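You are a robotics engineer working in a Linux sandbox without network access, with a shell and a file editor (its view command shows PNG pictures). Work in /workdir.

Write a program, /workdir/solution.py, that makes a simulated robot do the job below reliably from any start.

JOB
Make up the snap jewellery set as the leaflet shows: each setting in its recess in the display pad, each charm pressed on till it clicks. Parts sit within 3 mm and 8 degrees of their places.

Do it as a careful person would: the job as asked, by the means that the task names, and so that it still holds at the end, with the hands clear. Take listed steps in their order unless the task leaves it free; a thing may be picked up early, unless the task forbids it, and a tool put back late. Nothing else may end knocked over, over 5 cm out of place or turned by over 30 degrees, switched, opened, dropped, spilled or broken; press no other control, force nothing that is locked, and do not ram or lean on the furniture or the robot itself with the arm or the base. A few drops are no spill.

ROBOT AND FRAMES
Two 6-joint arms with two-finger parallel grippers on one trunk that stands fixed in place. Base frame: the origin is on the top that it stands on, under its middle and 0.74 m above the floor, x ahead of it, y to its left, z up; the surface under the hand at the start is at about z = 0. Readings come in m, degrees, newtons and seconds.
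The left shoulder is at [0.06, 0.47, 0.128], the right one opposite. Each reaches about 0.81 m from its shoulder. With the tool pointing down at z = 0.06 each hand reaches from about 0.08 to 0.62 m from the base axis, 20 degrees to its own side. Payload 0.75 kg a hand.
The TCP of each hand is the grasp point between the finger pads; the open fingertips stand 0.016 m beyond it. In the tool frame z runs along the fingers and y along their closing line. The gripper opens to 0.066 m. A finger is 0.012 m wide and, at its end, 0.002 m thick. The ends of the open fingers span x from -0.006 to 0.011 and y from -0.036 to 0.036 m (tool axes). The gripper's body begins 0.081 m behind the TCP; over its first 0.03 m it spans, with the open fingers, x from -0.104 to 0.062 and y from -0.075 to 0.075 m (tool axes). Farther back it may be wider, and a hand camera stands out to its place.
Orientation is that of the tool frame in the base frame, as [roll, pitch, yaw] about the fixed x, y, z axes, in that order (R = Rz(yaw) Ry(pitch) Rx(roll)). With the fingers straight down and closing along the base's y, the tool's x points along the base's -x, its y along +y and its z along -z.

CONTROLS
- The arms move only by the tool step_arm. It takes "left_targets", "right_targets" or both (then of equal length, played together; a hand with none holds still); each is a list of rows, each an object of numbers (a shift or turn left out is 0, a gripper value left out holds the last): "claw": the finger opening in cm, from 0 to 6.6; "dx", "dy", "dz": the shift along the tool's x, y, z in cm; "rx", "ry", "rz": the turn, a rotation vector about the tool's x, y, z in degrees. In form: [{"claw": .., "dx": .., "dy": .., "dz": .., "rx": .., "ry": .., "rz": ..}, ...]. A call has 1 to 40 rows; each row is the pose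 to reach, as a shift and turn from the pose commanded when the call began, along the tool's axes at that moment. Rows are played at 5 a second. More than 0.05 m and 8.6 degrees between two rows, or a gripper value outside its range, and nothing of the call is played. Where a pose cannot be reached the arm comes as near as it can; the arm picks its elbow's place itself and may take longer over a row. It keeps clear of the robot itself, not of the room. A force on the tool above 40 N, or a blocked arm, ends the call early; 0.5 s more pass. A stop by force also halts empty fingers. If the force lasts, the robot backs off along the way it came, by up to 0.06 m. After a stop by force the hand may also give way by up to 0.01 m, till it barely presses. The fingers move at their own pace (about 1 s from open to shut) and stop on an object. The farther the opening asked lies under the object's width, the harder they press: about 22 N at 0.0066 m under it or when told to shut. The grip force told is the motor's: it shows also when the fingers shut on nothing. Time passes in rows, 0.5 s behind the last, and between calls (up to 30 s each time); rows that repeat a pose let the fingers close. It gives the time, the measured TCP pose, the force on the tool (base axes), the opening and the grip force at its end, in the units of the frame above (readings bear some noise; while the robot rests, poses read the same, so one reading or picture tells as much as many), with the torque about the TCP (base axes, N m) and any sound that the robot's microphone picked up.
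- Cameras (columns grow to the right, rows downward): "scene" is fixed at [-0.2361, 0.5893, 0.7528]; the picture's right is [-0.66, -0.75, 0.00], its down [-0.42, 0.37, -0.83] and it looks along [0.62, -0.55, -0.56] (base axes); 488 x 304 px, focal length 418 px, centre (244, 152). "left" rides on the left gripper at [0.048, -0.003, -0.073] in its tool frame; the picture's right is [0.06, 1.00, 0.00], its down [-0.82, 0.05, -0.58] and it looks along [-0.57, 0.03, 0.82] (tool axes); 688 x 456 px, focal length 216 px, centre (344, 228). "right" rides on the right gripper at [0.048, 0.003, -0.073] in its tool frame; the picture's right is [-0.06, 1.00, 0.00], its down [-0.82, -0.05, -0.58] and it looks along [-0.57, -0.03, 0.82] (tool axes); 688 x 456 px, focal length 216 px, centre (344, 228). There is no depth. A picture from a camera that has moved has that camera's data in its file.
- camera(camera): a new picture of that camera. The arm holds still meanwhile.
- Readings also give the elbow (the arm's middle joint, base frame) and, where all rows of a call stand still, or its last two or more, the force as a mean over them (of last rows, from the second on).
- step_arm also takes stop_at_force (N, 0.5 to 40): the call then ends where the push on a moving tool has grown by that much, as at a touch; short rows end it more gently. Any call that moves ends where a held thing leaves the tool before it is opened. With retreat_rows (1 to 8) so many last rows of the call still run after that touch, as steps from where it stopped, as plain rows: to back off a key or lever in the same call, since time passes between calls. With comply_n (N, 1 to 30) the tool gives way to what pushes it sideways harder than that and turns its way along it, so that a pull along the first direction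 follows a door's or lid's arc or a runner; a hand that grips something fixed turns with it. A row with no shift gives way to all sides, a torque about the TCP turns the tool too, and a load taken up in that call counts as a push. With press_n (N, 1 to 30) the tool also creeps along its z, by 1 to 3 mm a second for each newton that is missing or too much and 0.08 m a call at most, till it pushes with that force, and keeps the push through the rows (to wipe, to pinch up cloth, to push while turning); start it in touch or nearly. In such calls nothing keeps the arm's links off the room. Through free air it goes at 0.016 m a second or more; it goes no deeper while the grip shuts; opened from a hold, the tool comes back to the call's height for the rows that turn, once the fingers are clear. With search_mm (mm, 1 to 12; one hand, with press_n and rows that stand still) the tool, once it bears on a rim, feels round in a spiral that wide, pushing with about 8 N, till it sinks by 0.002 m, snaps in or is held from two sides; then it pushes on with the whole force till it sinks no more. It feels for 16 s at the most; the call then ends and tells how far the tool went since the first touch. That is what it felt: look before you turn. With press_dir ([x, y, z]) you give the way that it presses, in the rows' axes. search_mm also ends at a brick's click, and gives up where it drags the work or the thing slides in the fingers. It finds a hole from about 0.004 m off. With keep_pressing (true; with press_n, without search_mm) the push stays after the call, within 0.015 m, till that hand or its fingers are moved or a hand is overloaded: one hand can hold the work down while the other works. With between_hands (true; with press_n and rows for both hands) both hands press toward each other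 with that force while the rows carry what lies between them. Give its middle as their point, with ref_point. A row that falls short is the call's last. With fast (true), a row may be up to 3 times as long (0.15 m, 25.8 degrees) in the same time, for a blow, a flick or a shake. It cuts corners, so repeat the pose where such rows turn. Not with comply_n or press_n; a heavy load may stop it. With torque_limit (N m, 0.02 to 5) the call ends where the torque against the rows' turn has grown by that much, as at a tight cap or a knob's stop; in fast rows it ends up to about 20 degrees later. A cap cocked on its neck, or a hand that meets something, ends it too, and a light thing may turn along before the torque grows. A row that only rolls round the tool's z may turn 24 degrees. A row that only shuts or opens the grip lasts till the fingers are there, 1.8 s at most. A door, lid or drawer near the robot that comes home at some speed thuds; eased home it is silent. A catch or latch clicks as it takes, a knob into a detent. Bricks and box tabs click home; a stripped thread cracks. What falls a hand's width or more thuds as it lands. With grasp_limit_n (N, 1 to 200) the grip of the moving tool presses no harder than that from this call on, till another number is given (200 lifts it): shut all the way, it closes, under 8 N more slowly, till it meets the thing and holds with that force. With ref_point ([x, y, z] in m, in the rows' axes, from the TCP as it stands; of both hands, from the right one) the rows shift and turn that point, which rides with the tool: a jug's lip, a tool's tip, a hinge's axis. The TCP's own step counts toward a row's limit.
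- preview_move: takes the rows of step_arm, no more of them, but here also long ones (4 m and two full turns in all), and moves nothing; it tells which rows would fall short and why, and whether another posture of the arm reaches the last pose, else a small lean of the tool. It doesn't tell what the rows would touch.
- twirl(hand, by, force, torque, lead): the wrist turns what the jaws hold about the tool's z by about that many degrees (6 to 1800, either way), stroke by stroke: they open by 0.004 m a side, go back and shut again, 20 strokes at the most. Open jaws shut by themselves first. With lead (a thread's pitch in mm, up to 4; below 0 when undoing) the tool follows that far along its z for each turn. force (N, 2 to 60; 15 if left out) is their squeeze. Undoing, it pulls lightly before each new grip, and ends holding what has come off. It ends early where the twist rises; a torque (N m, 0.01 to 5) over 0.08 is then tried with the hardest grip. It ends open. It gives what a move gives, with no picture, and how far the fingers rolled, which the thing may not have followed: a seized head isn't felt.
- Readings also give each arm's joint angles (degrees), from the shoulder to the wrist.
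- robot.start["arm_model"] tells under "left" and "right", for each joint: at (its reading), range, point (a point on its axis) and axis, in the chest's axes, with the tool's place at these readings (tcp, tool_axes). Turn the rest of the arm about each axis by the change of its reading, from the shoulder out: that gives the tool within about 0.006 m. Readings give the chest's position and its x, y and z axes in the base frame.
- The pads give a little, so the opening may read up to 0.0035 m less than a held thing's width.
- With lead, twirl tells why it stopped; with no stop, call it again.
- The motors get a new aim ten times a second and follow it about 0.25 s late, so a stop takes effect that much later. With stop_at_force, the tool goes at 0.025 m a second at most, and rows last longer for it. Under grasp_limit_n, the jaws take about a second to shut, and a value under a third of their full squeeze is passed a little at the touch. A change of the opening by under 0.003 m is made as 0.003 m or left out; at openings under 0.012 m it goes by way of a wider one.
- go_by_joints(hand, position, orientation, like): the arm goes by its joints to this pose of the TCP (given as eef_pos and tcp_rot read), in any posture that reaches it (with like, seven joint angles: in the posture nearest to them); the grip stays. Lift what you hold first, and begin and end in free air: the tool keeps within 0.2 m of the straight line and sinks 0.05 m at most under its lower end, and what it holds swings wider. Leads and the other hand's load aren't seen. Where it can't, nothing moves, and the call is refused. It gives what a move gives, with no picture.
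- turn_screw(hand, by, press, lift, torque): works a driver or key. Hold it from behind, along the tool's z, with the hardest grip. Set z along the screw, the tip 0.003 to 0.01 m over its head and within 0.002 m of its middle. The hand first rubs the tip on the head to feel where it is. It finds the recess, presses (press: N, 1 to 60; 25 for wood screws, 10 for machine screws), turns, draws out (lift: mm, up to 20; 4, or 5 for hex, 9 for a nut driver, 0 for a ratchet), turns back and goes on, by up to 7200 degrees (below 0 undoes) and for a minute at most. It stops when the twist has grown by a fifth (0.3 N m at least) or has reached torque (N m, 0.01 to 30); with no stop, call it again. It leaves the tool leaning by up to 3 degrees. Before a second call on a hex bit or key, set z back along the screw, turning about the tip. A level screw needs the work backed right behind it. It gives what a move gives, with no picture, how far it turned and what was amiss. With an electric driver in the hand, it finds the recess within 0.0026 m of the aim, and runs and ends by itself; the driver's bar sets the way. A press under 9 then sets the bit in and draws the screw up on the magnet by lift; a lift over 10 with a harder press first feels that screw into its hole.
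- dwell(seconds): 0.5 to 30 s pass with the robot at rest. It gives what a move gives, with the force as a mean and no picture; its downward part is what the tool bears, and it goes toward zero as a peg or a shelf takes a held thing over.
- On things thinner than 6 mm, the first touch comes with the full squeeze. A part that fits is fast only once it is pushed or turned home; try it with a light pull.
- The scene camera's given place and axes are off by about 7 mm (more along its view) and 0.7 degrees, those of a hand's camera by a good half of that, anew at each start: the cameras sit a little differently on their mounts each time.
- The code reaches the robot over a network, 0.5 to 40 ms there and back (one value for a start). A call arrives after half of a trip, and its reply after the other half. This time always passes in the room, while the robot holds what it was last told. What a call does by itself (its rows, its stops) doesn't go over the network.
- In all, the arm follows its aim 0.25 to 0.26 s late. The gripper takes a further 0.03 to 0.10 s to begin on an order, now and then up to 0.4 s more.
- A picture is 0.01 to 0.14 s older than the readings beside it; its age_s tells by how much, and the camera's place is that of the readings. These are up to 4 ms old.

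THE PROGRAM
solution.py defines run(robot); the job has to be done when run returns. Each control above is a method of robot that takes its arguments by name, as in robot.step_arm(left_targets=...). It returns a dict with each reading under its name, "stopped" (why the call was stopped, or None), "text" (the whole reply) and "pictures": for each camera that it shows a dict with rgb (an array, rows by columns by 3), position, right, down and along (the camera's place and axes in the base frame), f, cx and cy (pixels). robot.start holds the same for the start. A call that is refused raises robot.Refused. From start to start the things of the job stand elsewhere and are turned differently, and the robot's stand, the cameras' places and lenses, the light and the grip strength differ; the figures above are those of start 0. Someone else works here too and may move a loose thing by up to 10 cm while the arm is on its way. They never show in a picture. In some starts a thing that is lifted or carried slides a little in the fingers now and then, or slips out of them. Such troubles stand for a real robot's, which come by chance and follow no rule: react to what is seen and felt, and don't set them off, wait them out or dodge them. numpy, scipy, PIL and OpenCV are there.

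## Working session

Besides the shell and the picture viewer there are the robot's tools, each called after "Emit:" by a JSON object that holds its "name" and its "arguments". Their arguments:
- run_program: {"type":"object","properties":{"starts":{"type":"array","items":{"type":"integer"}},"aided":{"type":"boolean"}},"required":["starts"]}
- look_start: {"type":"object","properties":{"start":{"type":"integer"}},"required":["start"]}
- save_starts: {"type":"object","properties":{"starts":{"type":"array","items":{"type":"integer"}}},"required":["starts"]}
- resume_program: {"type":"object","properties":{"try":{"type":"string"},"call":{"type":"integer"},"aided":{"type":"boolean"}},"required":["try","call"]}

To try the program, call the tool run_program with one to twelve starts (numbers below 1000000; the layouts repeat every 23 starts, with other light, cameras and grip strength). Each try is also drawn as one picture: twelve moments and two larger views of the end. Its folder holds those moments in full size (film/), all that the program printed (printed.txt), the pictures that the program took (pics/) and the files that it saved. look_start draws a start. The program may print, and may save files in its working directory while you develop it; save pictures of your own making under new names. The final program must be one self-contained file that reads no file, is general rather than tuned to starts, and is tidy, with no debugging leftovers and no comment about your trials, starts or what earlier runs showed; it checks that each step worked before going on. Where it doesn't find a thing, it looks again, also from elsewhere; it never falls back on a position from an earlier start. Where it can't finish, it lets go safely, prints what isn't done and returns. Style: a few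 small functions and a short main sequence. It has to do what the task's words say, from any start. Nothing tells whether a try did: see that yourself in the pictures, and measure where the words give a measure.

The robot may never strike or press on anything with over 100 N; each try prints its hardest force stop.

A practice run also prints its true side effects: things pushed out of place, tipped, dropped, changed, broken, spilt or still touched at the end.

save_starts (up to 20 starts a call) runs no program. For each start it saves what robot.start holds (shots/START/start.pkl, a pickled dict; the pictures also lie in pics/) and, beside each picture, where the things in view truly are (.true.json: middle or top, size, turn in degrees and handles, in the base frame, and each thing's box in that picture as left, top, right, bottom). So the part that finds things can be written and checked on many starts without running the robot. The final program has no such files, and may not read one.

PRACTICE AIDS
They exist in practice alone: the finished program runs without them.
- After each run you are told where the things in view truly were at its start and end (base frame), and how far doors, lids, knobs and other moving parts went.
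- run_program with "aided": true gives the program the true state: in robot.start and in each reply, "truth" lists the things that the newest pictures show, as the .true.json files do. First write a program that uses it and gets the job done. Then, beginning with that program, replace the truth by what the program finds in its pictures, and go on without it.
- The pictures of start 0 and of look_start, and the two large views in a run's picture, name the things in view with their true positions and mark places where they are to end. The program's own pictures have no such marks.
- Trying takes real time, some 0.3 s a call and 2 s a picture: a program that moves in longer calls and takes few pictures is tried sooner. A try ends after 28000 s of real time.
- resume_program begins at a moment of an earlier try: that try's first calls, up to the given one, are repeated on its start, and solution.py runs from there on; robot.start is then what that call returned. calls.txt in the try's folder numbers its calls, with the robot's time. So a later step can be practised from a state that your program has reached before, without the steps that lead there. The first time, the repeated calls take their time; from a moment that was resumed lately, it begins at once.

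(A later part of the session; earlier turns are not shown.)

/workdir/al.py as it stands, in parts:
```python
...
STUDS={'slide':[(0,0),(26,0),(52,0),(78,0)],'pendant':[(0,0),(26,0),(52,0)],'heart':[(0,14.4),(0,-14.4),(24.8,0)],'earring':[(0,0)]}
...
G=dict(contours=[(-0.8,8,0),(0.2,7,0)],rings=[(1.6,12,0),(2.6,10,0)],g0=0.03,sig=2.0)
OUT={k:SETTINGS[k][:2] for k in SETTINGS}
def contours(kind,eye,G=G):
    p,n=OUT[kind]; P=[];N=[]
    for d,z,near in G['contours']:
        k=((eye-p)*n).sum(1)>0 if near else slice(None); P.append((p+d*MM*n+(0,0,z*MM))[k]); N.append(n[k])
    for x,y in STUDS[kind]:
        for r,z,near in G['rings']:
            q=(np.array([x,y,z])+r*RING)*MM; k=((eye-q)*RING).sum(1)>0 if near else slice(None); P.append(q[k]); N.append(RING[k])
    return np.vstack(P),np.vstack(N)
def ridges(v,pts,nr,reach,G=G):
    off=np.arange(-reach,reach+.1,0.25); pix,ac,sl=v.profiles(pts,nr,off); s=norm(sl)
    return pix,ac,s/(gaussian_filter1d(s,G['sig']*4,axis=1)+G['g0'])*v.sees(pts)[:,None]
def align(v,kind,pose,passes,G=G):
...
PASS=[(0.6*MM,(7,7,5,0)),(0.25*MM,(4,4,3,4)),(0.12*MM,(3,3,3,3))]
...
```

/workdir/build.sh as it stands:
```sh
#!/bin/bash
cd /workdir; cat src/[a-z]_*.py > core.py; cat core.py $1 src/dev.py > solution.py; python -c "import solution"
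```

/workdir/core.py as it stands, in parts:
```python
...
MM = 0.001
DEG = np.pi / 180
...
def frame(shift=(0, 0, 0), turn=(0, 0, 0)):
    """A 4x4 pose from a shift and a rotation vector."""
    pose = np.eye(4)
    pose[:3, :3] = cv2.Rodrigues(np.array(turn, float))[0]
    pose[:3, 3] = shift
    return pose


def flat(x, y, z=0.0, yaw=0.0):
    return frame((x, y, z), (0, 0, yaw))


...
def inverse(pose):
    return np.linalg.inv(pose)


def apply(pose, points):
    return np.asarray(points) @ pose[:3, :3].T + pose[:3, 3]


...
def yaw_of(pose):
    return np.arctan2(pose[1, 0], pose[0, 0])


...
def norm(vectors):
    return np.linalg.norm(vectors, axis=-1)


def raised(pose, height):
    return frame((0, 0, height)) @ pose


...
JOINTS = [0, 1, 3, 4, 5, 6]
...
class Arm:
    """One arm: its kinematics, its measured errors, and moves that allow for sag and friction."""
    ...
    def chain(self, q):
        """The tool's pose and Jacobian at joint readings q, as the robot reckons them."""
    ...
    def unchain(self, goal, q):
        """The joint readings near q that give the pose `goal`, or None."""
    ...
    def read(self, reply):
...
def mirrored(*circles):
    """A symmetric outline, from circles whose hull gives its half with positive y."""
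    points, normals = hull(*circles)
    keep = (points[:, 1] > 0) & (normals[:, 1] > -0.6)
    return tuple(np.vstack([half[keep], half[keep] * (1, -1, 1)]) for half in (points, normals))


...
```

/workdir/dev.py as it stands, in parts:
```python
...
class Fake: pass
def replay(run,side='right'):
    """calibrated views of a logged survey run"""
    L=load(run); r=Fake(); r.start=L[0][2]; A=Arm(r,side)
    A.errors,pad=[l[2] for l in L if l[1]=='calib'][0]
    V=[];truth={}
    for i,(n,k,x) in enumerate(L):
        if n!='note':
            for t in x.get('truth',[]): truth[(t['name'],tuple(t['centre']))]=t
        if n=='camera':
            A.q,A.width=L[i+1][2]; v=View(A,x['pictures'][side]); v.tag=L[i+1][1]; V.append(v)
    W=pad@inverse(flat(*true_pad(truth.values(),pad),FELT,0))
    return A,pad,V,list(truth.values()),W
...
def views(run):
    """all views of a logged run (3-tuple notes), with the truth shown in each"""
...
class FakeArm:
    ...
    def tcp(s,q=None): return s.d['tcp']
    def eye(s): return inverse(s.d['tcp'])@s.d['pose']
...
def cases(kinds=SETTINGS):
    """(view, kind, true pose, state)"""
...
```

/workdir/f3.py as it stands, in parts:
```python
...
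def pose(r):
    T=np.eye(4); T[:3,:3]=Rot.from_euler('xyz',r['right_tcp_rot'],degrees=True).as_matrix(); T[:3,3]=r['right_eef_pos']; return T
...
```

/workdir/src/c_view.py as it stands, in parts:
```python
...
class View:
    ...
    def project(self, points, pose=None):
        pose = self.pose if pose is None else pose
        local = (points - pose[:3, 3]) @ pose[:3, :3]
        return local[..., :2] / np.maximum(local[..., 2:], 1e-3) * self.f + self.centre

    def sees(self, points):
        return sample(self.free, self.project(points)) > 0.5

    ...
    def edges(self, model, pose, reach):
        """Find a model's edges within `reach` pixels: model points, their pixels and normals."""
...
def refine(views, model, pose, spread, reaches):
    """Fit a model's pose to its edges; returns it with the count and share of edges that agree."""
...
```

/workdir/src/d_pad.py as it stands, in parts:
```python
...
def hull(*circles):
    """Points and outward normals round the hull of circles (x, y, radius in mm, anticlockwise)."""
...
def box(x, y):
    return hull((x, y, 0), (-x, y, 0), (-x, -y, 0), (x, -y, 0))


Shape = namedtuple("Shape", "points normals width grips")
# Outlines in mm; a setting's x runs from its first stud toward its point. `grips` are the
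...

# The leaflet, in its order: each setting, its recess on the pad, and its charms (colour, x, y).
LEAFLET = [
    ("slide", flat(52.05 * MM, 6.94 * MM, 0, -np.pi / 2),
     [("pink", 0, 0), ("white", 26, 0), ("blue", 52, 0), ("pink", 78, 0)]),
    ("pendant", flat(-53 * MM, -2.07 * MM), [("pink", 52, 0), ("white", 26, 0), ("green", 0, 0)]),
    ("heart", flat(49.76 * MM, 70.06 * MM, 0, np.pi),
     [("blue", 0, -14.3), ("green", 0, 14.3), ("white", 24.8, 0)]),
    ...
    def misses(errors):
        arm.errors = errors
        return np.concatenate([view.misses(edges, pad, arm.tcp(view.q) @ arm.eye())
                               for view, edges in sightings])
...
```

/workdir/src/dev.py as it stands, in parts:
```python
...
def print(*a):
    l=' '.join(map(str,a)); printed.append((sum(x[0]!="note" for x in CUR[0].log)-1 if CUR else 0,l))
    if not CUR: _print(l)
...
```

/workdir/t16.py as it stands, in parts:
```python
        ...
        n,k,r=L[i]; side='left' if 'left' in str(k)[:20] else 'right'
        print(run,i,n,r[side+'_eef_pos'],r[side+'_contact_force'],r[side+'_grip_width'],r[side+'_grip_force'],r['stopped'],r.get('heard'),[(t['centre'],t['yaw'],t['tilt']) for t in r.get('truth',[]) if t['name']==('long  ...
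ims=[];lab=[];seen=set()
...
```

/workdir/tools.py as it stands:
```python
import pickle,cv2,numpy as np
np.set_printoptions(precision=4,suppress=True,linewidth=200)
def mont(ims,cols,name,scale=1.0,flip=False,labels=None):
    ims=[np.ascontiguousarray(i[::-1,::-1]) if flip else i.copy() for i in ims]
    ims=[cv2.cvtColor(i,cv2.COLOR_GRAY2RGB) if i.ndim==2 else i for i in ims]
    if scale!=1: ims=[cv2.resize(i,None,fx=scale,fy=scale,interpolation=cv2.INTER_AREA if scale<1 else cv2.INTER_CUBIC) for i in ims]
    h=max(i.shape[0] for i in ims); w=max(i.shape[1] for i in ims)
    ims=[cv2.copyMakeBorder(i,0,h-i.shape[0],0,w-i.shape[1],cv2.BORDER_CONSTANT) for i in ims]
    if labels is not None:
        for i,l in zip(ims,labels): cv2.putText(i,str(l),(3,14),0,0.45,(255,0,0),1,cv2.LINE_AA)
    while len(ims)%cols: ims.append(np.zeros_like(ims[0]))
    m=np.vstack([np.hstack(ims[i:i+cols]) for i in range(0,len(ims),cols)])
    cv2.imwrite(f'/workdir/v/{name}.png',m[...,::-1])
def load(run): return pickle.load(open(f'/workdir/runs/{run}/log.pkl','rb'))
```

```bash
cd /workdir && sed -i "s/        print(run,i,n,r\[side/        if n=='camera': print(i,[(t['centre'],t['yaw'],t['tilt']) for t in r['truth'] if t['name'] in('long pendant','hair slide')]); continue\n        print(run,i,n,r[side/" t16.py && python t16.py
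```

```text
141 [([0.426, -0.225, 0.022], -91.0, 1), ([0.142, -0.077, 0.006], -2.0, 0)]
012_start2 142 step_arm [0.1397, -0.0737, 0.035] [0.1, 0.3, 0.6] 0.0418 0.1 None None [([0.073, -0.057, 0.006], -54.0, 0)]
012_start2 143 step_arm [0.1391, -0.0773, 0.0198] [-0.6, 0.0, -0.1] 0.0418 0.1 None None [([0.073, -0.057, 0.006], -54.0, 0)]
012_start2 144 step_arm [0.1387, -0.0787, 0.0199] [-1.7, -2.0, -0.6] 0.0418 0.1 None None [([0.073, -0.057, 0.006], -54.0, 0)]
012_start2 145 step_arm [0.1384, -0.0782, 0.0201] [-1.4, -1.7, -1.3] 0.0 16.0 None None [([0.073, -0.057, 0.006], -54.0, 0)]
012_start2 146 step_arm [0.1386, -0.078, 0.0204] [0.5, -0.4, 0.0] 0.0 16.6 None None [([0.073, -0.057, 0.006], -54.0, 0)]
61 [([0.472, 0.029, 0.006], -66.0, 0), ([0.26, 0.021, 0.006], -2.0, 0)]
012_start6 62 step_arm [0.4728, 0.0328, 0.0401] [-0.6, 0.0, 1.8] 0.0411 0.0 None None [([0.472, 0.029, 0.006], -66.0, 0)]
012_start6 63 step_arm [0.472, 0.0337, 0.0276] [0.2, -0.8, 0.6] 0.0411 0.0 None None [([0.472, 0.029, 0.006], -66.0, 0)]
012_start6 64 step_arm [0.4717, 0.0341, 0.0292] [-4.2, 3.4, -0.3] 0.0411 0.1 None None [([0.472, 0.029, 0.006], -66.0, 0)]
012_start6 65 step_arm [0.4727, 0.0332, 0.0289] [1.9, -2.3, -0.4] 0.0 19.7 None None [([0.472, 0.029, 0.006], -66.0, 0)]
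012_start6 66 step_arm [0.4725, 0.0334, 0.0288] [0.3, -0.3, -0.2] 0.0 19.0 None None [([0.472, 0.029, 0.006], -66.0, 0)]
011_start0 [-0.1 -0.2 -0.3  0.7 -0.1 -2.6  0.1 -1.8 10.6  0.1 -0.1 -0.1 -1.7 -5.2  2.   0.3  0.4 -0. ]
011_start23 [-0.2 -0.6 -0.2  0.7 -0.1 -3.1  0.9 -0.6  4.1 -0.2  0.1 -0.  -1.5 -7.4  1.   0.2  0.6 -0. ]
011_start46 [-0.  -0.2 -0.3  0.8 -0.  -3.1  0.7 -2.6 -7.1  0.3  0.1 -0.  10.5 -9.6  2.5  0.3  0.4  0. ]
012_start1 [  0.2   0.   -0.    0.6  -1.3  -4.1  -2.7   0.6  -0.3  -0.4   0.   -0.   -5.6 -10.2  -0.4  -0.1  -0.2  -0. ]
012_start2 [ 0.3  0.1 -0.3 -1.   1.1  1.7  4.2 -1.7 -1.  -0.1  0.  -0.   2.   5.1 -1.3 -0.1 -0.1  0. ]
012_start3 [ -0.3  -0.4  -0.2   0.5  -0.7   3.3   4.5   2.2   4.7  -0.1  -0.   -0.  -10.7  -9.1  -1.6   0.    0.1  -0. ]
012_start5 [ -1.   -0.   -0.7   2.5  -2.6   2.2  -0.2  -0.8   0.4  -0.1   0.1   0.1  -9.7 -25.2  -0.2   0.    0.1  -0.1]
012_start6 [ 0.7  0.  -0.2 -2.1  0.   2.9  0.7 -0.3 -2.9 -0.2  0.2  0.2 -8.8  5.4 -3.2 -0.3 -0.2  0. ]
012_start8 [ 0.  -0.1 -0.4  0.   0.3 -1.8  2.   2.   4.3 -0.3  0.3  0.1 -7.9 -1.6  0.  -0.   0.2 -0. ]
```

View /workdir/v/a.png

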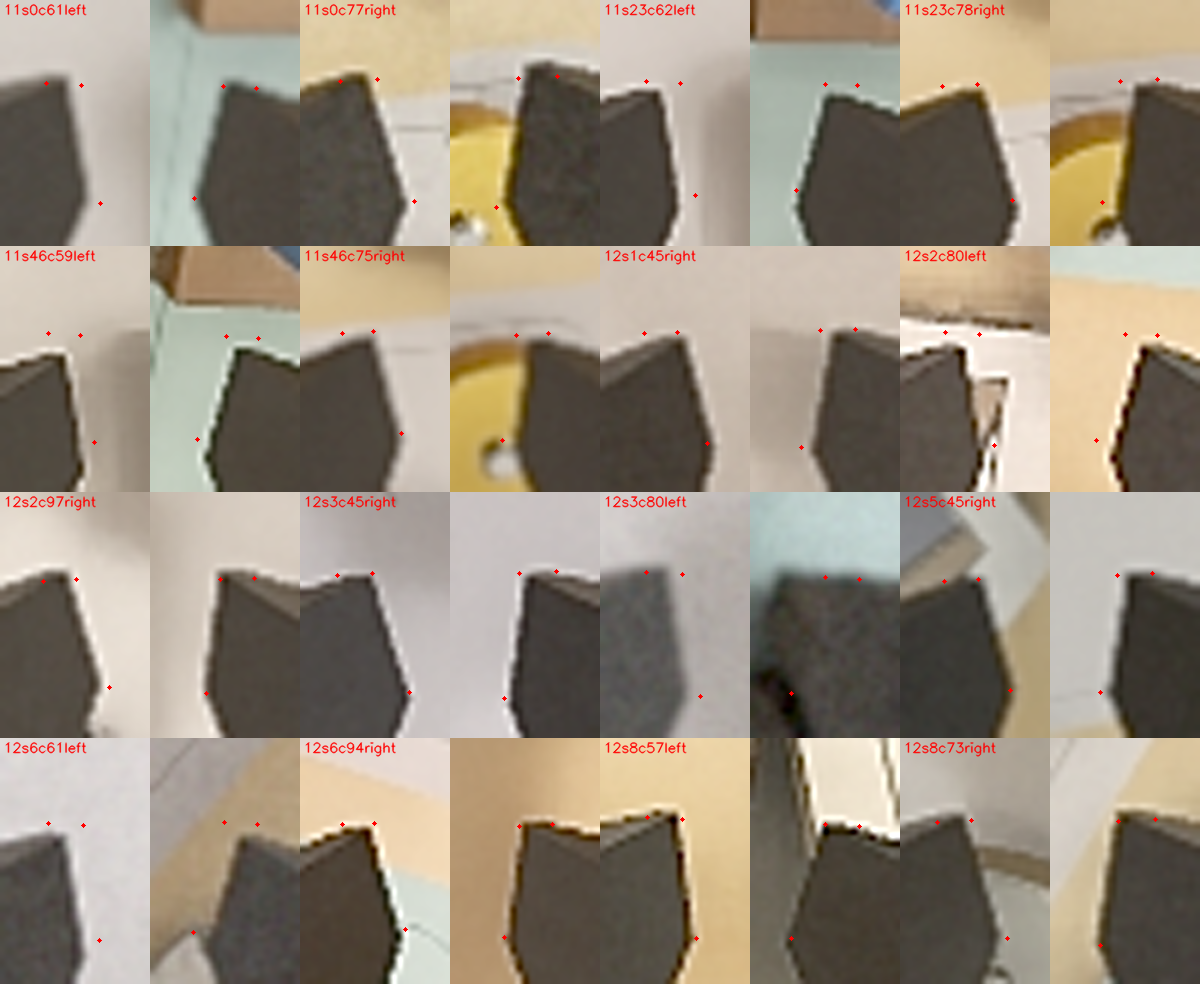

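```bash
cd /workdir && cat > fitshape.py <<'EOF'
import al
from al import *
from scipy.optimize import minimize
ANG=np.linspace(0,2*np.pi,1440,endpoint=False); N=np.c_[np.cos(ANG),np.sin(ANG)]
def circles(k,p):
    if k=='heart': return [(p[0],p[1],p[2]),(p[3],0,p[4]),(24.8,0,p[5])]
    if k=='earring': return [(p[0],0,p[1]),(p[2],0,p[3])]
    return [(p[0],0,p[1]),(p[2],0,p[3]),({'slide':78,'pendant':52}[k],0,p[4])]
def studs(k,p):
    if k=='heart': return [(0,p[-2]),(0,-p[-2]),(p[-1],0)]
    if k=='earring': return [(0,0)]
    return [(i*p[-1],0) for i in range({'slide':4,'pendant':3}[k])]
P0={'heart':[0,14.4,14.3,39.4,3,13.1,14.4,24.8],'earring':[0,12.9,20.7,4.9],'slide':[0,13.9,101,2.9,13.1,26],'pendant':[0,14.35,69.7,5.05,12.75,26]}
def sd(kind,p,xy):
    c=np.array(circles(kind,p)); xy=xy.copy(); xy[:,1]=abs(xy[:,1])
    return (xy@N.T-(c[:,:2]@N.T+c[:,2:]).max(0)).max(1)
G.update(contours=[(-1,8,0),(0,7,0)],rings=[(1.65,12,0),(2.65,10.3,0)])
DZ=1.2*MM
C=[c for c in cases() if c[3]['tilt']<=1 and c[0].arm.side=='right']
for k in P0:
    p=np.array(P0[k],float); O=[(v,raised(P,DZ),st) for v,kk,P,t,st in C if kk==k]; Q=[o[1] for o in O]
    for it in range(4):
        OUT[k]=mirrored(*circles(k,p)); STUDS[k]=studs(k,p); data=[]
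        for i,(v,P,st) in enumerate(O):
            Q[i],s=align(v,k,Q[i],([(0.6*MM,(7,7,5,0))] if it==0 else [])+[(0.25*MM,(4,4,3,0)),(0.1*MM,(3,3,3,0))])
            pts,nr=contours(k,None); w=apply(Q[i],pts); nw=nr@Q[i][:3,:3].T; pix,ac,R=ridges(v,w,nw,8); sc=((v.project(w+nw*MM)-pix)*ac).sum(1); data.append((R,sc))
        R=np.array([d[0] for d in data]); SC=np.array([d[1] for d in data]); n0=len(OUT[k][0])
        ds=np.arange(-2,2.01,.05); idx=np.clip(np.round((ds[None,None]*SC[...,None]+8)*4).astype(int),0,64); E=gaussian_filter1d(np.take_along_axis(R,idx,2).mean(0),1.5,axis=1)
        def f(x):
            d=np.tile(-sd(k,x,OUT[k][0][:,:2]/MM),2); s=(np.array(studs(k,x))-STUDS[k]); d=np.r_[d,np.repeat(s@RING[:,:2].T,2,0).ravel()]
            return -sum(np.interp(a,ds,e) for a,e in zip(d,E))/len(d)
        r=minimize(f,p,method='Powell',options=dict(direc=np.eye(len(p))*0.1)); p=r.x; print(k,p.round(2),round(-r.fun,3))
    OUT[k]=mirrored(*circles(k,p)); STUDS[k]=studs(k,p)
    for state in('bench','grip','air','pad'):
        d=[]
        for (v,P,st),q in zip(O,Q):
            if st==state: q,s=align(v,k,q,PASS[1:]); d.append([*((inverse(P)@q)[:3,3]/MM),yaw_of(inverse(P)@q)/DEG,s])
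        if d: print('  ',state,len(d),np.mean(d,0).round(2),np.std(d,0).round(2))
    m=(OUT[k][0].max(0)+OUT[k][0].min(0))/2; print('   size',(np.ptp(OUT[k][0],axis=0)/MM).round(1),'mid',(m/MM).round(2))
EOF
time python fitshape.py
```

```text
heart [ 0.04 14.49 14.38 38.96  3.02 13.1  14.46 24.92] 1.322
heart [ 0.05 14.49 14.39 38.95  3.03 13.1  14.46 24.97] 1.33
heart [ 0.05 14.49 14.39 38.94  3.03 13.1  14.46 24.97] 1.33
heart [ 0.05 14.49 14.39 38.93  3.03 13.09 14.46 24.97] 1.33
   bench 15 [ 0.06 -0.02 -0.04 -0.1   1.49] [0.64 0.79 0.35 0.26 0.11]
   grip 15 [-0.09 -0.27 -0.03 -0.05  1.6 ] [0.69 0.58 0.32 0.32 0.14]
   air 21 [-0.12 -0.17  0.14 -0.05  1.49] [0.59 0.43 0.58 0.29 0.09]
   pad 2 [ 0.22  0.48  0.9  -0.04  1.58] [0.31 0.18 0.22 0.07 0.08]
   size [56.1 57.7  0. ] mid [13.71  0.    0.  ]
earring [ 0.02 13.   20.81  4.95] 1.246
earring [-0.02 13.01 20.94  4.98] 1.272
earring [-0.02 13.01 20.83  5.07] 1.276
earring [-0.02 13.   20.83  5.07] 1.274
   bench 4 [-0.16 -0.21  0.41  0.28  1.38] [0.35 0.28 0.7  0.14 0.01]
   grip 4 [-0.35 -0.08  0.36 -0.04  1.51] [0.32 0.23 0.31 0.45 0.06]
   air 3 [-0.2   0.1  -0.15 -0.12  1.74] [0.58 0.05 0.35 0.4  0.15]
   pad 1 [ 0.11 -0.43 -0.08 -0.49  1.64] [0. 0. 0. 0. 0.]
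   size [38.3 25.9  0. ] mid [6.2 0.  0. ]
slide [  0.15  14.02 101.09   2.9   13.03  26.  ] 1.409
slide [  0.15  14.02 101.09   2.9   13.02  26.  ] 1.411
slide [  0.15  14.02 101.08   2.9   13.02  26.  ] 1.411
slide [  0.15  14.02 101.07   2.9   13.02  26.  ] 1.411
   bench 11 [ 0.1   0.3   0.1  -0.07  1.59] [0.38 0.87 0.35 0.28 0.09]
   grip 6 [ 0.27 -0.3  -0.33  0.02  1.65] [0.4  0.87 0.42 0.23 0.09]
   air 6 [ 0.39 -0.2   0.12  0.16  1.6 ] [0.52 0.26 0.35 0.25 0.09]
   pad 7 [ 0.31 -0.1   0.33  0.02  1.46] [0.43 0.38 1.05 0.28 0.06]
   size [117.2  28.    0. ] mid [44.73  0.    0.  ]
pendant [ 0.   14.4  69.69  5.11 12.59 26.  ] 1.284
pendant [ 0.   14.4  69.69  5.12 12.49 25.97] 1.29
pendant [ 0.03 14.43 69.63  5.14 12.47 25.97] 1.294
pendant [ 0.03 14.43 69.61  5.15 12.47 25.97] 1.295
   bench 11 [-0.72 -0.37 -0.06 -0.19  1.45] [0.64 0.74 0.47 0.23 0.08]
   grip 11 [-0.57 -0.24 -0.26 -0.14  1.46] [0.58 0.5  0.48 0.34 0.12]
   air 10 [-0.63 -0.27  0.29 -0.03  1.49] [0.42 0.4  0.34 0.3  0.11]
   pad 9 [-0.57 -0.24  0.12 -0.15  1.44] [0.28 0.44 0.45 0.28 0.11]
   size [88.7 28.8  0. ] mid [30.06  0.    0.  ]
real	0m37.490s
user	0m49.579s
sys	0m2.880s
```

```bash
cd /workdir && python - <<'EOF'
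s=open('src/d_pad.py').read()
i=s.index('Shape = namedtuple'); j=s.index('# The leaflet, in its order')
s=s[:i]+'''Shape = namedtuple("Shape", "points normals width studs grips")
# In mm; a setting's x runs from its first stud toward its point. `grips` are the places
# along x where the fingers may take it across its width, the best first.
SETTINGS = {
    "slide": Shape(*mirrored((0, 0, 14), (101, 0, 3), (78, 0, 13)), 27.5 * MM,
                   [(0, 0), (26, 0), (52, 0), (78, 0)], (41, 26, 56, 12, 70, 2)),
    "pendant": Shape(*mirrored((0, 0, 14.5), (69.7, 0, 5.1), (52, 0, 12.5)), 28 * MM,
                     [(52, 0), (26, 0), (0, 0)], (27, 14, 42, 2)),
    "heart": Shape(*mirrored((0, 14.5, 14.4), (39, 0, 3), (25, 0, 13)), 57.5 * MM,
                   [(0, -14.5), (0, 14.5), (25, 0)], (0,)),
    "earring": Shape(*mirrored((0, 0, 13), (20.9, 0, 5)), 25.5 * MM, [(0, 0)], (0,)),
}
CHARM = Shape(*hull((0.01, 0, 9), (0, 0, 9)), 18 * MM, [], (0,))
PLATE, STUD, CHARM_TOP = 8 * MM, 4 * MM, 11 * MM
FELT, RECESS_DEPTH, RECESS_PLAY = 17.5 * MM, 2 * MM, 1.2 * MM
FELT_EDGE = box(80, 110)

'''+s[j:]
open('src/d_pad.py','w').write(s)
EOF
./build.sh ""; cat > fitpad.py <<'EOF'
from dev import *
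from scipy.optimize import least_squares
from scipy.sparse import lil_matrix
S=[]
for run in ('011_start0','011_start23','012_start1','012_start2','012_start3','012_start6','012_start8','012_start5'):
    V,pad,W=views(run); err=[l[2] for l in load(run) if l[1]=='calib'][0][0]
    for v in V:
        if v.tag=='calibrate' and v.arm.side=='right':
            v.arm.errors=err; v.place()
            if v.pose[2,3]<0.23: S.append((v,pad))
S=S[::2]; print(len(S))
# per recess: dx dy dyaw play ; shared: far near heights, felt: dx dy far near
def model_of(p):
    def model(eye):
        pts,nr=FELT_EDGE; bands=[(pts+nr*np.r_[p[22:24],0]*MM,nr,p[24],p[25],(0.7,0,-0.7))]
        for i,(k,place,_) in enumerate(LEAFLET):
            u=p[4*i:]; P=place@flat(u[0]*MM,u[1]*MM,0,u[2]*DEG); pts,nr=SETTINGS[k][:2]
            bands.append((apply(P,pts+u[3]*MM*nr),nr@P[:3,:3].T,p[20],p[21],(-.6,-.6,-.6)))
        out=[]
        for pts,nr,f,n,c in bands:
            far=((eye-pts)*nr).sum(1)<0; out.append((pts+np.where(far,f,n)[:,None]*np.array([0,0,MM]),nr,np.tile(c,(len(pts),1)),far))
        return tuple(np.concatenate(c) for c in zip(*out))
    return model
p=np.r_[[0,0,0,1.0]*5,-2,0,0,0,0.8,0.3]
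for it in range(3):
    m=model_of(p); E=[]
    for v,pad in S:
        m3=lambda e:m(e)[:3]; P,n,s=refine([v],m3,pad,[0.002]*3+[0.01]*3,(4,2)); eye=apply(inverse(P),v.pose[:3,3]); e=v.edges(m3,P,2); allp=m(eye)[0]
        idx=np.argmin(norm(e[0][:,None]-allp[None]),1); E.append((v,P,eye,idx,e,s))
    def res(x):
        m=model_of(x); out=[]
        for i,(v,P,eye,idx,e,s) in enumerate(E):
            u=x[26+6*i:][:6]; out.append(v.misses((m(eye)[0][idx],*e[1:]),P@frame(u[:3]*MM,u[3:]*DEG))); out.append(u*[.3,.3,.5,3,3,1])
        return np.concatenate(out)
    sp=[]; 
    J=lil_matrix((sum(len(e[3])+6 for e in E),26+6*len(E))); J[:,:26]=1; a=0
    for i,e in enumerate(E): J[a:a+len(e[3])+6,26+6*i:32+6*i]=1; a+=len(e[3])+6
    r=least_squares(res,np.r_[p,np.zeros(6*len(E))],jac_sparsity=J,loss='soft_l1',f_scale=.3,max_nfev=5,diff_step=None); p=r.x[:26]
    print(p[:20].reshape(5,4).round(2).tolist(),p[20:].round(2),np.mean([e[5] for e in E]).round(3),np.median(abs(r.fun)).round(3),r.x[26:].reshape(-1,6).mean(0).round(2))
EOF
time python fitpad.py
```

```text
28
[[0.07, 0.11, 0.0, 0.79], [0.12, -0.02, -0.0, 0.83], [-0.45, -0.02, 0.01, 0.83], [0.09, 0.01, -0.14, 0.82], [0.01, -0.16, -0.38, 0.62]] [-1.76  0.09 -0.08 -0.09  0.88  0.3 ] 0.897 0.088 [-0.2   0.01  0.01 -0.03 -0.2  -0.  ]
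[[0.08, 0.13, 0.01, 0.76], [0.15, -0.06, 0.01, 0.83], [-0.44, 0.04, 0.05, 0.83], [0.13, -0.02, -0.14, 0.81], [0.21, -0.11, 0.22, 0.73]] [-1.7   0.12 -0.1  -0.13  0.93  0.3 ] 0.938 0.077 [-0.04  0.02  0.   -0.01 -0.05 -0.01]
[[0.09, 0.13, 0.01, 0.76], [0.16, -0.07, 0.01, 0.83], [-0.45, 0.06, 0.04, 0.83], [0.14, -0.02, -0.16, 0.82], [0.21, -0.11, 0.24, 0.74]] [-1.71  0.13 -0.1  -0.13  0.93  0.3 ] 0.942 0.076 [-0.01  0.01  0.   -0.   -0.02 -0.  ]
real	0m26.035s
user	0m22.970s
sys	0m4.922s
```

```bash
cd /workdir && cat > t17.py <<'EOF'
from dev import *
def show(run,a,b):
    LL=load(run); L=[l for l in LL if l[0]!='note']; r0=Fake(); r0.start=L[0][2]; A=Arm(r0,'right'); A.errors=[l[2] for l in LL if l[1]=='calib'][0][0]
    print(run)
    for i in range(a,b):
        n,k,r=L[i]
        if n=='camera': continue
        A.read(r); print(i,len(k['right_targets']),(A.q/DEG).round(2),(A.tcp()[:3,3]/MM).round(1),r['right_contact_force'])
show('012_start6',258,273); show('012_start2',234,249); show('012_start3',104,111); show('012_start1',94,100)
EOF
python t17.py
```

```text
012_start6
258 8 [ 37.92   4.71 115.     2.12  59.41  34.84] [ 323.8 -246.5   73.4] [-1.4, -0.9, 0.7]
260 5 [ 39.39   5.77 120.91  -1.21  48.76  38.75] [ 322.7 -247.4   42.1] [0.4, -0.8, 1.1]
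261 5 [ 39.36   5.78 120.89  -0.86  48.8   38.8 ] [ 322.2 -246.9   42. ] [-0.3, -0.4, -0.1]
262 5 [ 39.39   5.76 120.92  -0.89  48.8   39.05] [ 322.  -246.9   42. ] [1.0, 0.1, -0.4]
263 5 [ 39.37   5.73 120.93  -0.79  48.75  39.07] [ 322.  -246.7   42.1] [0.3, 0.2, 0.7]
264 5 [ 39.37   5.7  120.98  -0.66  48.67  38.68] [ 321.8 -246.4   42.1] [-1.4, -0.3, -1.2]
265 5 [ 39.37   5.76 120.91  -0.5   48.34  38.47] [ 322.6 -245.1   42.2] [0.4, 0.7, -0.2]
266 5 [ 39.35   5.72 120.96  -1.11  48.33  38.34] [ 323.6 -246.5   42.3] [0.4, 0.5, -0.8]
267 5 [ 39.35   5.7  121.06  -1.05  47.98  38.19] [ 324.  -246.    42.1] [1.5, 1.3, -0.7]
268 5 [ 39.35   5.71 121.04  -0.86  48.    38.07] [ 323.6 -245.6   42. ] [0.7, 0.6, -0.4]
269 5 [ 39.36   5.72 121.04  -0.72  48.15  38.2 ] [ 322.9 -245.6   41.9] [-0.2, 1.0, 0.4]
270 5 [ 39.34   5.66 121.14  -0.57  47.76  38.06] [ 323.3 -244.9   41.9] [1.6, 1.1, 0.1]
271 7 [ 39.3    6.51 121.01  -0.66  47.61  38.11] [ 323.7 -245.2   37.4] [-0.7, -2.1, 8.5]
272 4 [ 39.3    6.64 120.91  -0.69  47.72  38.13] [ 323.8 -245.2   37. ] [-1.6, -1.9, 14.7]
012_start2
234 10 [  41.47   37.76   64.06    5.81   83.22 -140.02] [ 427.3 -115.9   70.1] [3.8, 3.4, -1.0]
236 5 [  41.83   38.12   69.07    5.31   76.53 -140.31] [ 425.7 -115.8   40.9] [2.1, 0.7, 0.8]
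237 5 [  41.84   38.1    69.07    5.6    76.71 -140.26] [ 424.6 -115.4   41.2] [-1.3, -0.8, -0.8]
238 5 [  41.86   38.04   69.14    5.47   76.54 -140.22] [ 425.  -115.4   41.3] [0.2, 0.3, -1.0]
239 5 [  41.83   38.12   69.22    5.49   76.11 -140.28] [ 425.9 -114.9   40.1] [1.8, 1.6, -0.1]
240 5 [  41.86   38.08   69.28    5.5    76.08 -140.25] [ 425.6 -114.8   40.1] [0.8, 0.5, -1.4]
241 5 [  41.84   38.11   69.23    5.42   76.17 -140.25] [ 425.8 -115.2   40.2] [0.9, 0.2, 0.2]
242 5 [  41.85   38.08   69.27    5.48   76.24 -140.25] [ 425.3 -115.2   40.3] [0.4, 0.1, -1.4]
243 5 [  41.86   38.02   69.36    5.58   76.   -140.27] [ 425.4 -114.6   40.3] [-0.5, 0.5, -0.4]
244 5 [  41.84   38.08   69.76    5.52   75.47 -140.32] [ 425.5 -115.    37.7] [2.7, 2.8, -1.0]
245 5 [  41.87   38.06   69.96    5.61   75.21 -140.23] [ 425.  -114.6   36.9] [2.5, 1.9, -0.1]
246 5 [  41.89   38.09   69.94    5.71   74.99 -140.24] [ 425.3 -113.7   36.7] [2.3, 0.9, -0.6]
247 7 [  41.87   38.1    69.96    5.77   75.04 -140.28] [ 425.1 -113.9   36.5] [1.0, 0.7, 5.0]
248 4 [  41.89   38.05   70.07    5.71   74.9  -140.25] [ 425.1 -113.9   36.4] [-0.6, 0.1, 6.3]
012_start3
104 11 [ 44.17  14.99 100.73  -1.53  65.11  40.21] [ 345.4 -200.1   74.3] [1.4, 2.1, -0.8]
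106 5 [ 43.79  17.49 103.41  -0.95  59.05  39.85] [ 347.6 -199.    44.3] [-0.4, 0.2, 1.6]
107 5 [ 43.78  17.49 103.42  -0.75  58.78  39.85] [ 347.9 -198.    44.3] [0.5, 0.0, -0.5]
108 5 [ 43.78  17.44 103.47  -1.08  58.75  39.81] [ 348.5 -198.8   44.4] [-1.2, -1.1, -0.3]
109 7 [ 43.72  18.35 103.37  -1.08  58.57  39.77] [ 348.6 -199.2   38.3] [-0.7, -2.3, 7.4]
110 4 [ 43.7   18.46 103.4   -1.09  58.58  39.75] [ 348.5 -199.6   37.4] [-1.0, -0.7, 9.7]
012_start1
94 12 [  43.7    34.79   69.13    0.23   78.15 -132.02] [ 418.8 -125.2   69. ] [3.2, 3.8, 0.3]
96 5 [  43.37   36.7    71.15    1.44   73.83 -133.01] [ 420.1 -122.6   41.8] [1.0, 0.6, 1.0]
97 5 [  43.35   36.75   71.08    1.14   73.86 -133.04] [ 421.  -123.3   41.7] [0.1, -1.1, -0.4]
98 7 [  43.37   37.21   71.08    1.01   73.69 -133.09] [ 421.1 -123.6   37.6] [-1.4, -1.4, 5.0]
99 4 [  43.38   37.21   71.12    1.01   73.65 -133.08] [ 421.  -123.6   37.4] [-0.8, -0.8, 9.1]
```

```bash
cd /workdir && cat >> dev.py <<'EOF'
def aims(run,side='right'):
    """per step_arm call: (index, q before, list of aims, q after, reply)"""
    LL=load(run); L=[l for l in LL if l[0]!='note']; r0=Fake(); r0.start=L[0][2]; A=Arm(r0,side); A.errors=[l[2] for l in LL if l[1]=='calib'][0][0]; aim=A.aim; out=[]
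    for i,(n,k,r) in enumerate(L):
        if n=='go_by_joints' and k['hand']==side: aim=np.radians(k['like'])[JOINTS]; A.read(r)
        if n=='step_arm' and side+'_targets' in k:
            P=A.chain(aim)[0]; As=[]; a=aim
            for w in k[side+'_targets']:
                a=A.unchain(P@frame(np.array([w['dx'],w['dy'],w['dz']])/100,np.radians([w['rx'],w['ry'],w['rz']])),a); As.append(a)
            q0=A.q; A.read(r); out.append((i,q0,np.array([aim]+As),A.q,r)); aim=a
    return A,out
EOF
cat > t18.py <<'EOF'
from dev import *
np.set_printoptions(precision=2,floatmode='fixed',sign=' ')
for run,a,b in(('012_start6',260,272),('012_start2',236,248),('012_start6',103,114)):
    A,O=aims(run); print(run)
    for i,q0,As,q,r in O:
        if a<=i<b: print(i,'back',(As[1]-q0)/DEG,'aim',(As[-1]-q0)/DEG,'moved',(q-q0)/DEG)
EOF
python t18.py
```

```text
012_start6
260 back [ 0.38  0.06  1.05 -1.12 -3.15  1.55] aim [  1.88   0.77   5.82  -3.62 -10.81   4.48] moved [  1.47   1.07   5.91  -3.32 -10.65   3.91]
261 back [-0.00 -0.76 -0.50 -0.49  0.58 -0.00] aim [-0.00 -0.76 -0.50  0.31 -0.22 -0.00] moved [-0.03  0.01 -0.02  0.35  0.04  0.05]
262 back [-0.00 -0.76 -0.50  0.00  0.56 -0.00] aim [-0.00 -0.76 -0.50  0.00 -0.24 -0.00] moved [ 0.03 -0.02  0.03 -0.02 -0.01  0.25]
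263 back [-0.00 -0.76 -0.50  0.00  0.52 -0.00] aim [-0.00 -0.76 -0.50  0.00 -0.28 -0.00] moved [-0.02 -0.02  0.01  0.09 -0.05  0.02]
264 back [-0.00 -0.76 -0.50  0.00  0.55  0.26] aim [-0.00 -0.76 -0.50  0.00 -0.25 -0.54] moved [ 0.00 -0.03  0.04  0.14 -0.08 -0.39]
265 back [-0.00 -0.76 -0.50  0.50  0.56 -0.00] aim [-0.00 -0.76 -0.50 -0.30 -0.24 -0.00] moved [ 0.00  0.05 -0.07  0.16 -0.32 -0.21]
266 back [-0.00 -0.76 -0.50  0.34 -0.50 -0.00] aim [-0.00 -0.76 -0.50 -0.46  0.30 -0.00] moved [-0.02 -0.04  0.05 -0.61 -0.01 -0.13]
267 back [-0.00 -0.76 -0.50 -0.50 -0.58 -0.00] aim [-0.00 -0.76 -0.50  0.30  0.22 -0.00] moved [-0.00 -0.02  0.10  0.06 -0.36 -0.15]
268 back [-0.00 -0.76 -0.50 -0.55 -0.38 -0.00] aim [-0.00 -0.76 -0.50  0.25  0.42 -0.00] moved [ 0.00  0.01 -0.02  0.19  0.02 -0.12]
269 back [-0.00 -0.76 -0.50  0.00 -0.37 -0.29] aim [-0.00 -0.76 -0.50  0.00  0.43  0.51] moved [ 0.01  0.01  0.00  0.14  0.15  0.13]
270 back [-0.00 -0.76 -0.50  0.58 -0.52 -0.00] aim [-0.00 -0.76 -0.50 -0.22  0.28 -0.00] moved [-0.02 -0.06  0.10  0.15 -0.39 -0.13]
271 back [-0.00 -0.35 -0.50  0.00 -0.00 -0.00] aim [-0.00  1.27 -0.50  0.00 -0.00 -0.00] moved [-0.04  0.85 -0.13 -0.09 -0.15  0.05]
012_start2
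236 back [ 0.32 -1.64  2.10 -0.21 -2.62 -0.11] aim [ 0.68 -0.30  5.00 -0.41 -6.95 -0.20] moved [ 0.36  0.36  5.01 -0.50 -6.69 -0.29]
237 back [-0.00 -1.14 -0.50 -0.30  0.63 -0.00] aim [-0.00 -1.14 -0.50  0.50 -0.17 -0.00] moved [ 0.01 -0.02 -0.00  0.28  0.18  0.05]
238 back [-0.00 -1.14 -0.50 -0.60  0.45 -0.00] aim [-0.00 -1.14 -0.50  0.20 -0.35 -0.00] moved [ 0.02 -0.06  0.07 -0.13 -0.17  0.04]
239 back [-0.00 -1.14 -0.50 -0.53  0.53 -0.00] aim [-0.00 -1.14 -0.50  0.27 -0.27 -0.00] moved [-0.03  0.07  0.08  0.03 -0.43 -0.06]
240 back [-0.00 -1.14 -0.50 -0.47 -0.63 -0.00] aim [-0.00 -1.14 -0.50  0.33  0.17 -0.00] moved [ 0.03 -0.03  0.06  0.00 -0.03  0.03]
241 back [-0.00 -1.14 -0.50 -0.55 -0.00 -0.00] aim [-0.00 -1.14 -0.50  0.25 -0.00 -0.00] moved [-0.02  0.02 -0.04 -0.08  0.09  0.00]
242 back [-0.00 -1.14 -0.50 -0.42 -0.00 -0.00] aim [-0.00 -1.14 -0.50  0.38 -0.00 -0.00] moved [ 0.01 -0.03  0.04  0.07  0.07 -0.00]
243 back [-0.00 -1.14 -0.50 -0.52 -0.00 -0.00] aim [-0.00 -1.14 -0.50  0.28 -0.00 -0.00] moved [ 0.01 -0.06  0.08  0.09 -0.23 -0.02]
244 back [-0.00 -1.14 -0.50 -0.63 -0.00 -0.00] aim [-0.00 -1.14 -0.50  0.17 -0.00 -0.00] moved [-0.02  0.06  0.40 -0.06 -0.54 -0.06]
245 back [-0.00 -1.14 -0.50 -0.51 -0.63 -0.00] aim [-0.00 -1.14 -0.50  0.29  0.17 -0.00] moved [ 0.04 -0.02  0.20  0.09 -0.26  0.10]
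246 back [-0.00 -1.14 -0.50  0.00 -0.61 -0.00] aim [-0.00 -1.14 -0.50  0.00  0.19 -0.00] moved [ 0.02  0.03 -0.02  0.09 -0.22 -0.01]
247 back [-0.00 -0.91 -0.50  0.00 -0.00 -0.00] aim [-0.00  0.01 -0.50  0.00 -0.00 -0.00] moved [-0.03  0.01  0.03  0.07  0.04 -0.04]
012_start6
103 back [ 0.61 -0.25 -0.39 -1.03 -0.73  1.23] aim [ 1.93  2.64 -0.14 -3.17 -2.68  3.46] moved [ 1.50  2.56  0.63 -2.91 -3.06  3.06]
104 back [-0.00 -0.99 -0.50 -0.38 -0.00 -0.00] aim [-0.00 -0.99 -0.50  0.42 -0.00 -0.00] moved [ 0.02  0.01  0.06  0.22  0.04  0.03]
105 back [-0.00 -0.99 -0.50  0.00  0.51 -0.00] aim [-0.00 -0.99 -0.50  0.00 -0.29 -0.00] moved [-0.00  0.02 -0.03 -0.09  0.07  0.04]
106 back [-0.00 -0.99 -0.50 -0.55  0.49 -0.00] aim [-0.00 -0.99 -0.50  0.25 -0.31 -0.00] moved [ 0.01 -0.03  0.02  0.24 -0.02 -0.09]
107 back [-0.00 -0.99 -0.50  0.00  0.48 -0.00] aim [-0.00 -0.99 -0.50  0.00 -0.32 -0.00] moved [ 0.01  0.00 -0.01 -0.09  0.06  0.05]
108 back [-0.00 -0.99 -0.50  0.00  0.43 -0.00] aim [-0.00 -0.99 -0.50  0.00 -0.37 -0.00] moved [-0.03 -0.06  0.07 -0.03 -0.24 -0.12]
109 back [-0.00 -0.99 -0.50  0.00  0.57 -0.00] aim [-0.00 -0.99 -0.50  0.00 -0.23 -0.00] moved [ 0.04  0.04 -0.06 -0.18  0.13  0.12]
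110 back [-0.00 -0.99 -0.50 -0.56  0.52 -0.00] aim [-0.00 -0.99 -0.50  0.24 -0.28 -0.00] moved [-0.02  0.04 -0.06  0.13 -0.17  0.02]
111 back [-0.00 -0.99 -0.50 -0.63 -0.00 -0.00] aim [-0.00 -0.99 -0.50  0.17 -0.00 -0.00] moved [-0.02 -0.00 -0.01 -0.00  0.02 -0.02]
112 back [-0.00 -0.99 -0.50 -0.59 -0.00 -0.00] aim [-0.00 -0.99 -0.50  0.21 -0.00 -0.00] moved [ 0.02 -0.02  0.05 -0.03 -0.25  0.03]
113 back [-0.00 -0.99 -0.50 -0.61 -0.54 -0.00] aim [-0.00 -0.99 -0.50  0.19  0.26 -0.00] moved [-0.01 -0.02  0.03  0.06  0.07 -0.03]
```

```bash
cd /workdir && cat > t19.py <<'EOF'
from al import *
np.set_printoptions(precision=1,floatmode='fixed',sign=' ')
G.update(contours=[(-1,9.2,0),(0,8.2,0)],rings=[(1.65,13.2,0),(2.65,11.5,0)])
for k in SETTINGS: STUDS[k]=SETTINGS[k].studs
last=None; neg=[]
for v,k,P,t,st in cases():
    Q,s=align(v,k,P,PASS); H=inverse(v.tcp)@Q@frame(OUT[k][0].mean(0)); HT=inverse(v.tcp)@P
    if st=='air' and last and last[0]==v.d['run']: print(v.name,k,v.arm.side,'vision',(H-last[1])[:3,3]/MM,'truth',(HT-last[2])[:3,3]/MM,t['tilt'],round(s,2),'z',(H[2,3]/MM).round(1))
    if st=='grip': last=(v.d['run'],H,HT)
    if st in('bench','pad'):
        neg.append(align(v,k,P@flat(0,0.04,0,0.3),PASS)[1] if v.sees(apply(P@flat(0,.04,0,.3),OUT[k][0])).mean()>.5 else 0)
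    if st=='air' and v.d['tag']=='seat_setting':
        rec=[r for r in LEAFLET if r[0]==k][0]; print('     empty recess',round(align(v,k,v.d['pad']@raised(rec[1],-2*MM),PASS[1:])[1],2))
print(np.sort(neg)[-10:]*100)
EOF
python t19.py 2>&1 | grep -v "empty" ; python t19.py | grep empty | tr -d '\n' | tr -s ' ' | sed 's/empty recess//g'
```

```text
11s0c69 pendant left vision [-0.1 -0.1  0.8] truth [-0.0  0.7  0.8] 1 1.36 z 19.7
11s0c85 pendant right vision [-0.1 -0.0 -0.0] truth [ 0.4  0.1  1.7] 1 1.52 z 19.4
11s0c103 heart right vision [-0.1  0.1  0.5] truth [-0.3 -0.1 -0.0] 1 1.37 z 19.8
11s23c70 pendant left vision [ 0.0 -0.1  0.0] truth [ 0.1 -0.5  0.4] 1 1.61 z 21.1
11s23c86 pendant right vision [-0.1 -0.0 -0.1] truth [-0.5 -0.1  0.9] 0 1.54 z 19.2
11s23c103 heart right vision [-0.0 -0.0  0.5] truth [ 0.1  0.2  0.1] 0 1.41 z 20.5
11s46c67 pendant left vision [-0.1 -0.1  0.3] truth [-0.2  1.0  1.0] 1 1.68 z 19.5
11s46c83 pendant right vision [ 1.6 -0.0  0.2] truth [ 2.4 -0.4  1.4] 0 1.25 z 21.6
12s1c56 slide right vision [-0.1  0.1  0.1] truth [-0.6 -1.2  0.2] 0 1.43 z 19.1
12s1c75 pendant right vision [ 0.1 -0.1 -0.2] truth [ 0.8 -0.3  0.1] 0 1.41 z 18.9
12s1c95 heart right vision [ 0.3 -0.0 -0.5] truth [ 0.9  1.7  0.1] 1 1.49 z 19.1
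12s2c89 slide left vision [-0.2 -0.0  0.2] truth [ 0.4  1.6 -1.6] 0 1.63 z 22.0
12s2c106 slide right vision [ 0.1 -0.1 -0.0] truth [-1.2 -1.0  0.3] 1 1.62 z 19.5
12s2c131 slide right vision [-0.2  0.0  0.4] truth [ 0.0 -0.8  0.3] 1 1.55 z 22.7
12s2c165 pendant right vision [ 0.0 -0.0  0.1] truth [-0.3  0.3  0.2] 0 1.55 z 30.2
12s2c190 pendant right vision [-0.0  0.0 -0.3] truth [ 0.1  0.4  1.1] 0 1.47 z 20.7
12s2c216 pendant right vision [ 0.1  0.1 -0.5] truth [ 0.1 -0.6 -1.2] 1 1.42 z 21.0
12s2c235 heart right vision [ 0.3 -0.0 -0.2] truth [ 0.1 -1.0 -0.0] 1 1.53 z 19.2
12s2c281 earring right vision [-0.2 -0.1  0.9] truth [-0.7  0.2 -0.2] 1 1.62 z 19.7
12s3c54 slide right vision [ 0.0  0.0 -0.1] truth [-0.3  1.3  1.0] 1 1.65 z 20.8
12s3c88 pendant left vision [ 0.0 -0.1  0.4] truth [-0.7 -0.6 -1.1] 1 1.21 z 19.1
12s3c105 pendant right vision [-0.0  0.0 -0.1] truth [-0.5  0.2  0.2] 1 1.65 z 21.2
12s3c125 heart right vision [-0.0  0.2 -0.4] truth [-0.1  0.1 -0.0] 0 1.6 z 17.7
12s3c128 heart right vision [-0.0 -0.0  0.1] truth [-0.3 -0.8 -0.6] 0 1.57 z 18.2
12s3c151 heart right vision [ 0.2 -0.1 -0.5] truth [-0.0 -0.9  1.2] 1 1.65 z 16.9
12s6c86 slide left vision [ 0.7 -0.0  0.3] truth [ 1.9  0.9 -0.3] 1 1.22 z 18.7
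12s6c102 slide right vision [ 0.0  0.0 -0.0] truth [ 0.3 -1.3  0.1] 1 1.7 z 17.9
12s6c130 pendant right vision [ 0.1  0.0 -0.1] truth [-0.1  0.1 -0.5] 0 1.56 z 17.3
12s6c158 pendant right vision [ 0.0 -0.1 -0.3] truth [ 0.4 -0.2 -0.7] 3 1.51 z 21.2
12s6c183 heart right vision [ 0.0  0.1  0.2] truth [ 0.6  0.5 -0.3] 1 1.6 z 16.1
12s6c186 heart right vision [ 0.1  0.0  0.1] truth [ 0.5  0.9 -0.3] 0 1.7 z 16.0
12s6c208 heart right vision [-0.1  0.1 -0.5] truth [-0.5  1.1  0.1] 1 1.53 z 19.3
12s6c230 earring right vision [-0.2  0.1  0.5] truth [-0.1  0.4 -0.3] 0 1.94 z 19.8
12s6c259 earring right vision [ 0.0 -0.0  0.2] truth [-0.2  0.1  0.3] 0 1.62 z 18.9
12s8c65 slide left vision [ 0.0  0.1 -0.1] truth [ 1.2 -0.1 -1.1] 0 1.82 z 20.7
12s8c81 slide right vision [ 0.1  0.0  0.0] truth [-0.1  0.7  0.7] 0 1.61 z 18.8
12s8c108 pendant right vision [ 0.3  0.1 -0.6] truth [-0.4  0.7 -0.0] 0 1.47 z 19.2
12s8c126 heart right vision [ 0.0 -0.0  0.0] truth [ 0.7  0.2 -0.3] 0 1.47 z 20.2
12s8c129 heart right vision [ 0.1 -0.0 -0.4] truth [ 0.9 -0.8  0.3] 0 1.47 z 19.7
12s8c150 heart right vision [-0.0  0.2 -0.7] truth [ 0.8  0.9  0.1] 1 1.38 z 19.1
12s8c153 heart right vision [ 0.1  0.1 -0.0] truth [-0.0  0.1 -0.3] 0 1.47 z 19.8
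12s8c174 heart right vision [ 0.0  0.1 -0.1] truth [-0.3  0.5  0.2] 1 1.38 z 20.4
12s8c177 heart right vision [ 0.1 -0.0 -0.0] truth [-0.3 -0.3  0.1] 0 1.45 z 20.5
12s8c198 heart right vision [ 0.1  0.1 -0.2] truth [-0.2  0.4  0.4] 0 1.4 z 19.5
12s8c201 heart right vision [ 0.0  0.0 -0.1] truth [ 0.1 -0.3  0.5] 0 1.49 z 19.7
12s8c224 heart right vision [ 0.0  0.0 -0.2] truth [ 0.5  0.2 -0.2] 0 1.42 z 20.5
12s8c227 heart right vision [ 0.1  0.0  0.1] truth [ 0.6  0.6 -0.3] 0 1.52 z 20.9
12s8c248 heart right vision [ 0.1  0.0 -0.1] truth [-0.7  1.0  0.1] 0 1.36 z 20.4
[ 64.2  64.6  66.6  68.9  69.0  70.9  71.1  72.8  74.3  79.4]
  0.63  0.61  0.56  0.62  0.46  0.45  0.54  0.58  0.51  0.65  0.57  0.59  0.55  0.75  0.68  0.5  0.58  0.54  0.6  0.53  0.59  0.54  0.68  0.75  1.69  0.56  0.58  0.63  0.47  0.62  0.64  0.65  0.66
```

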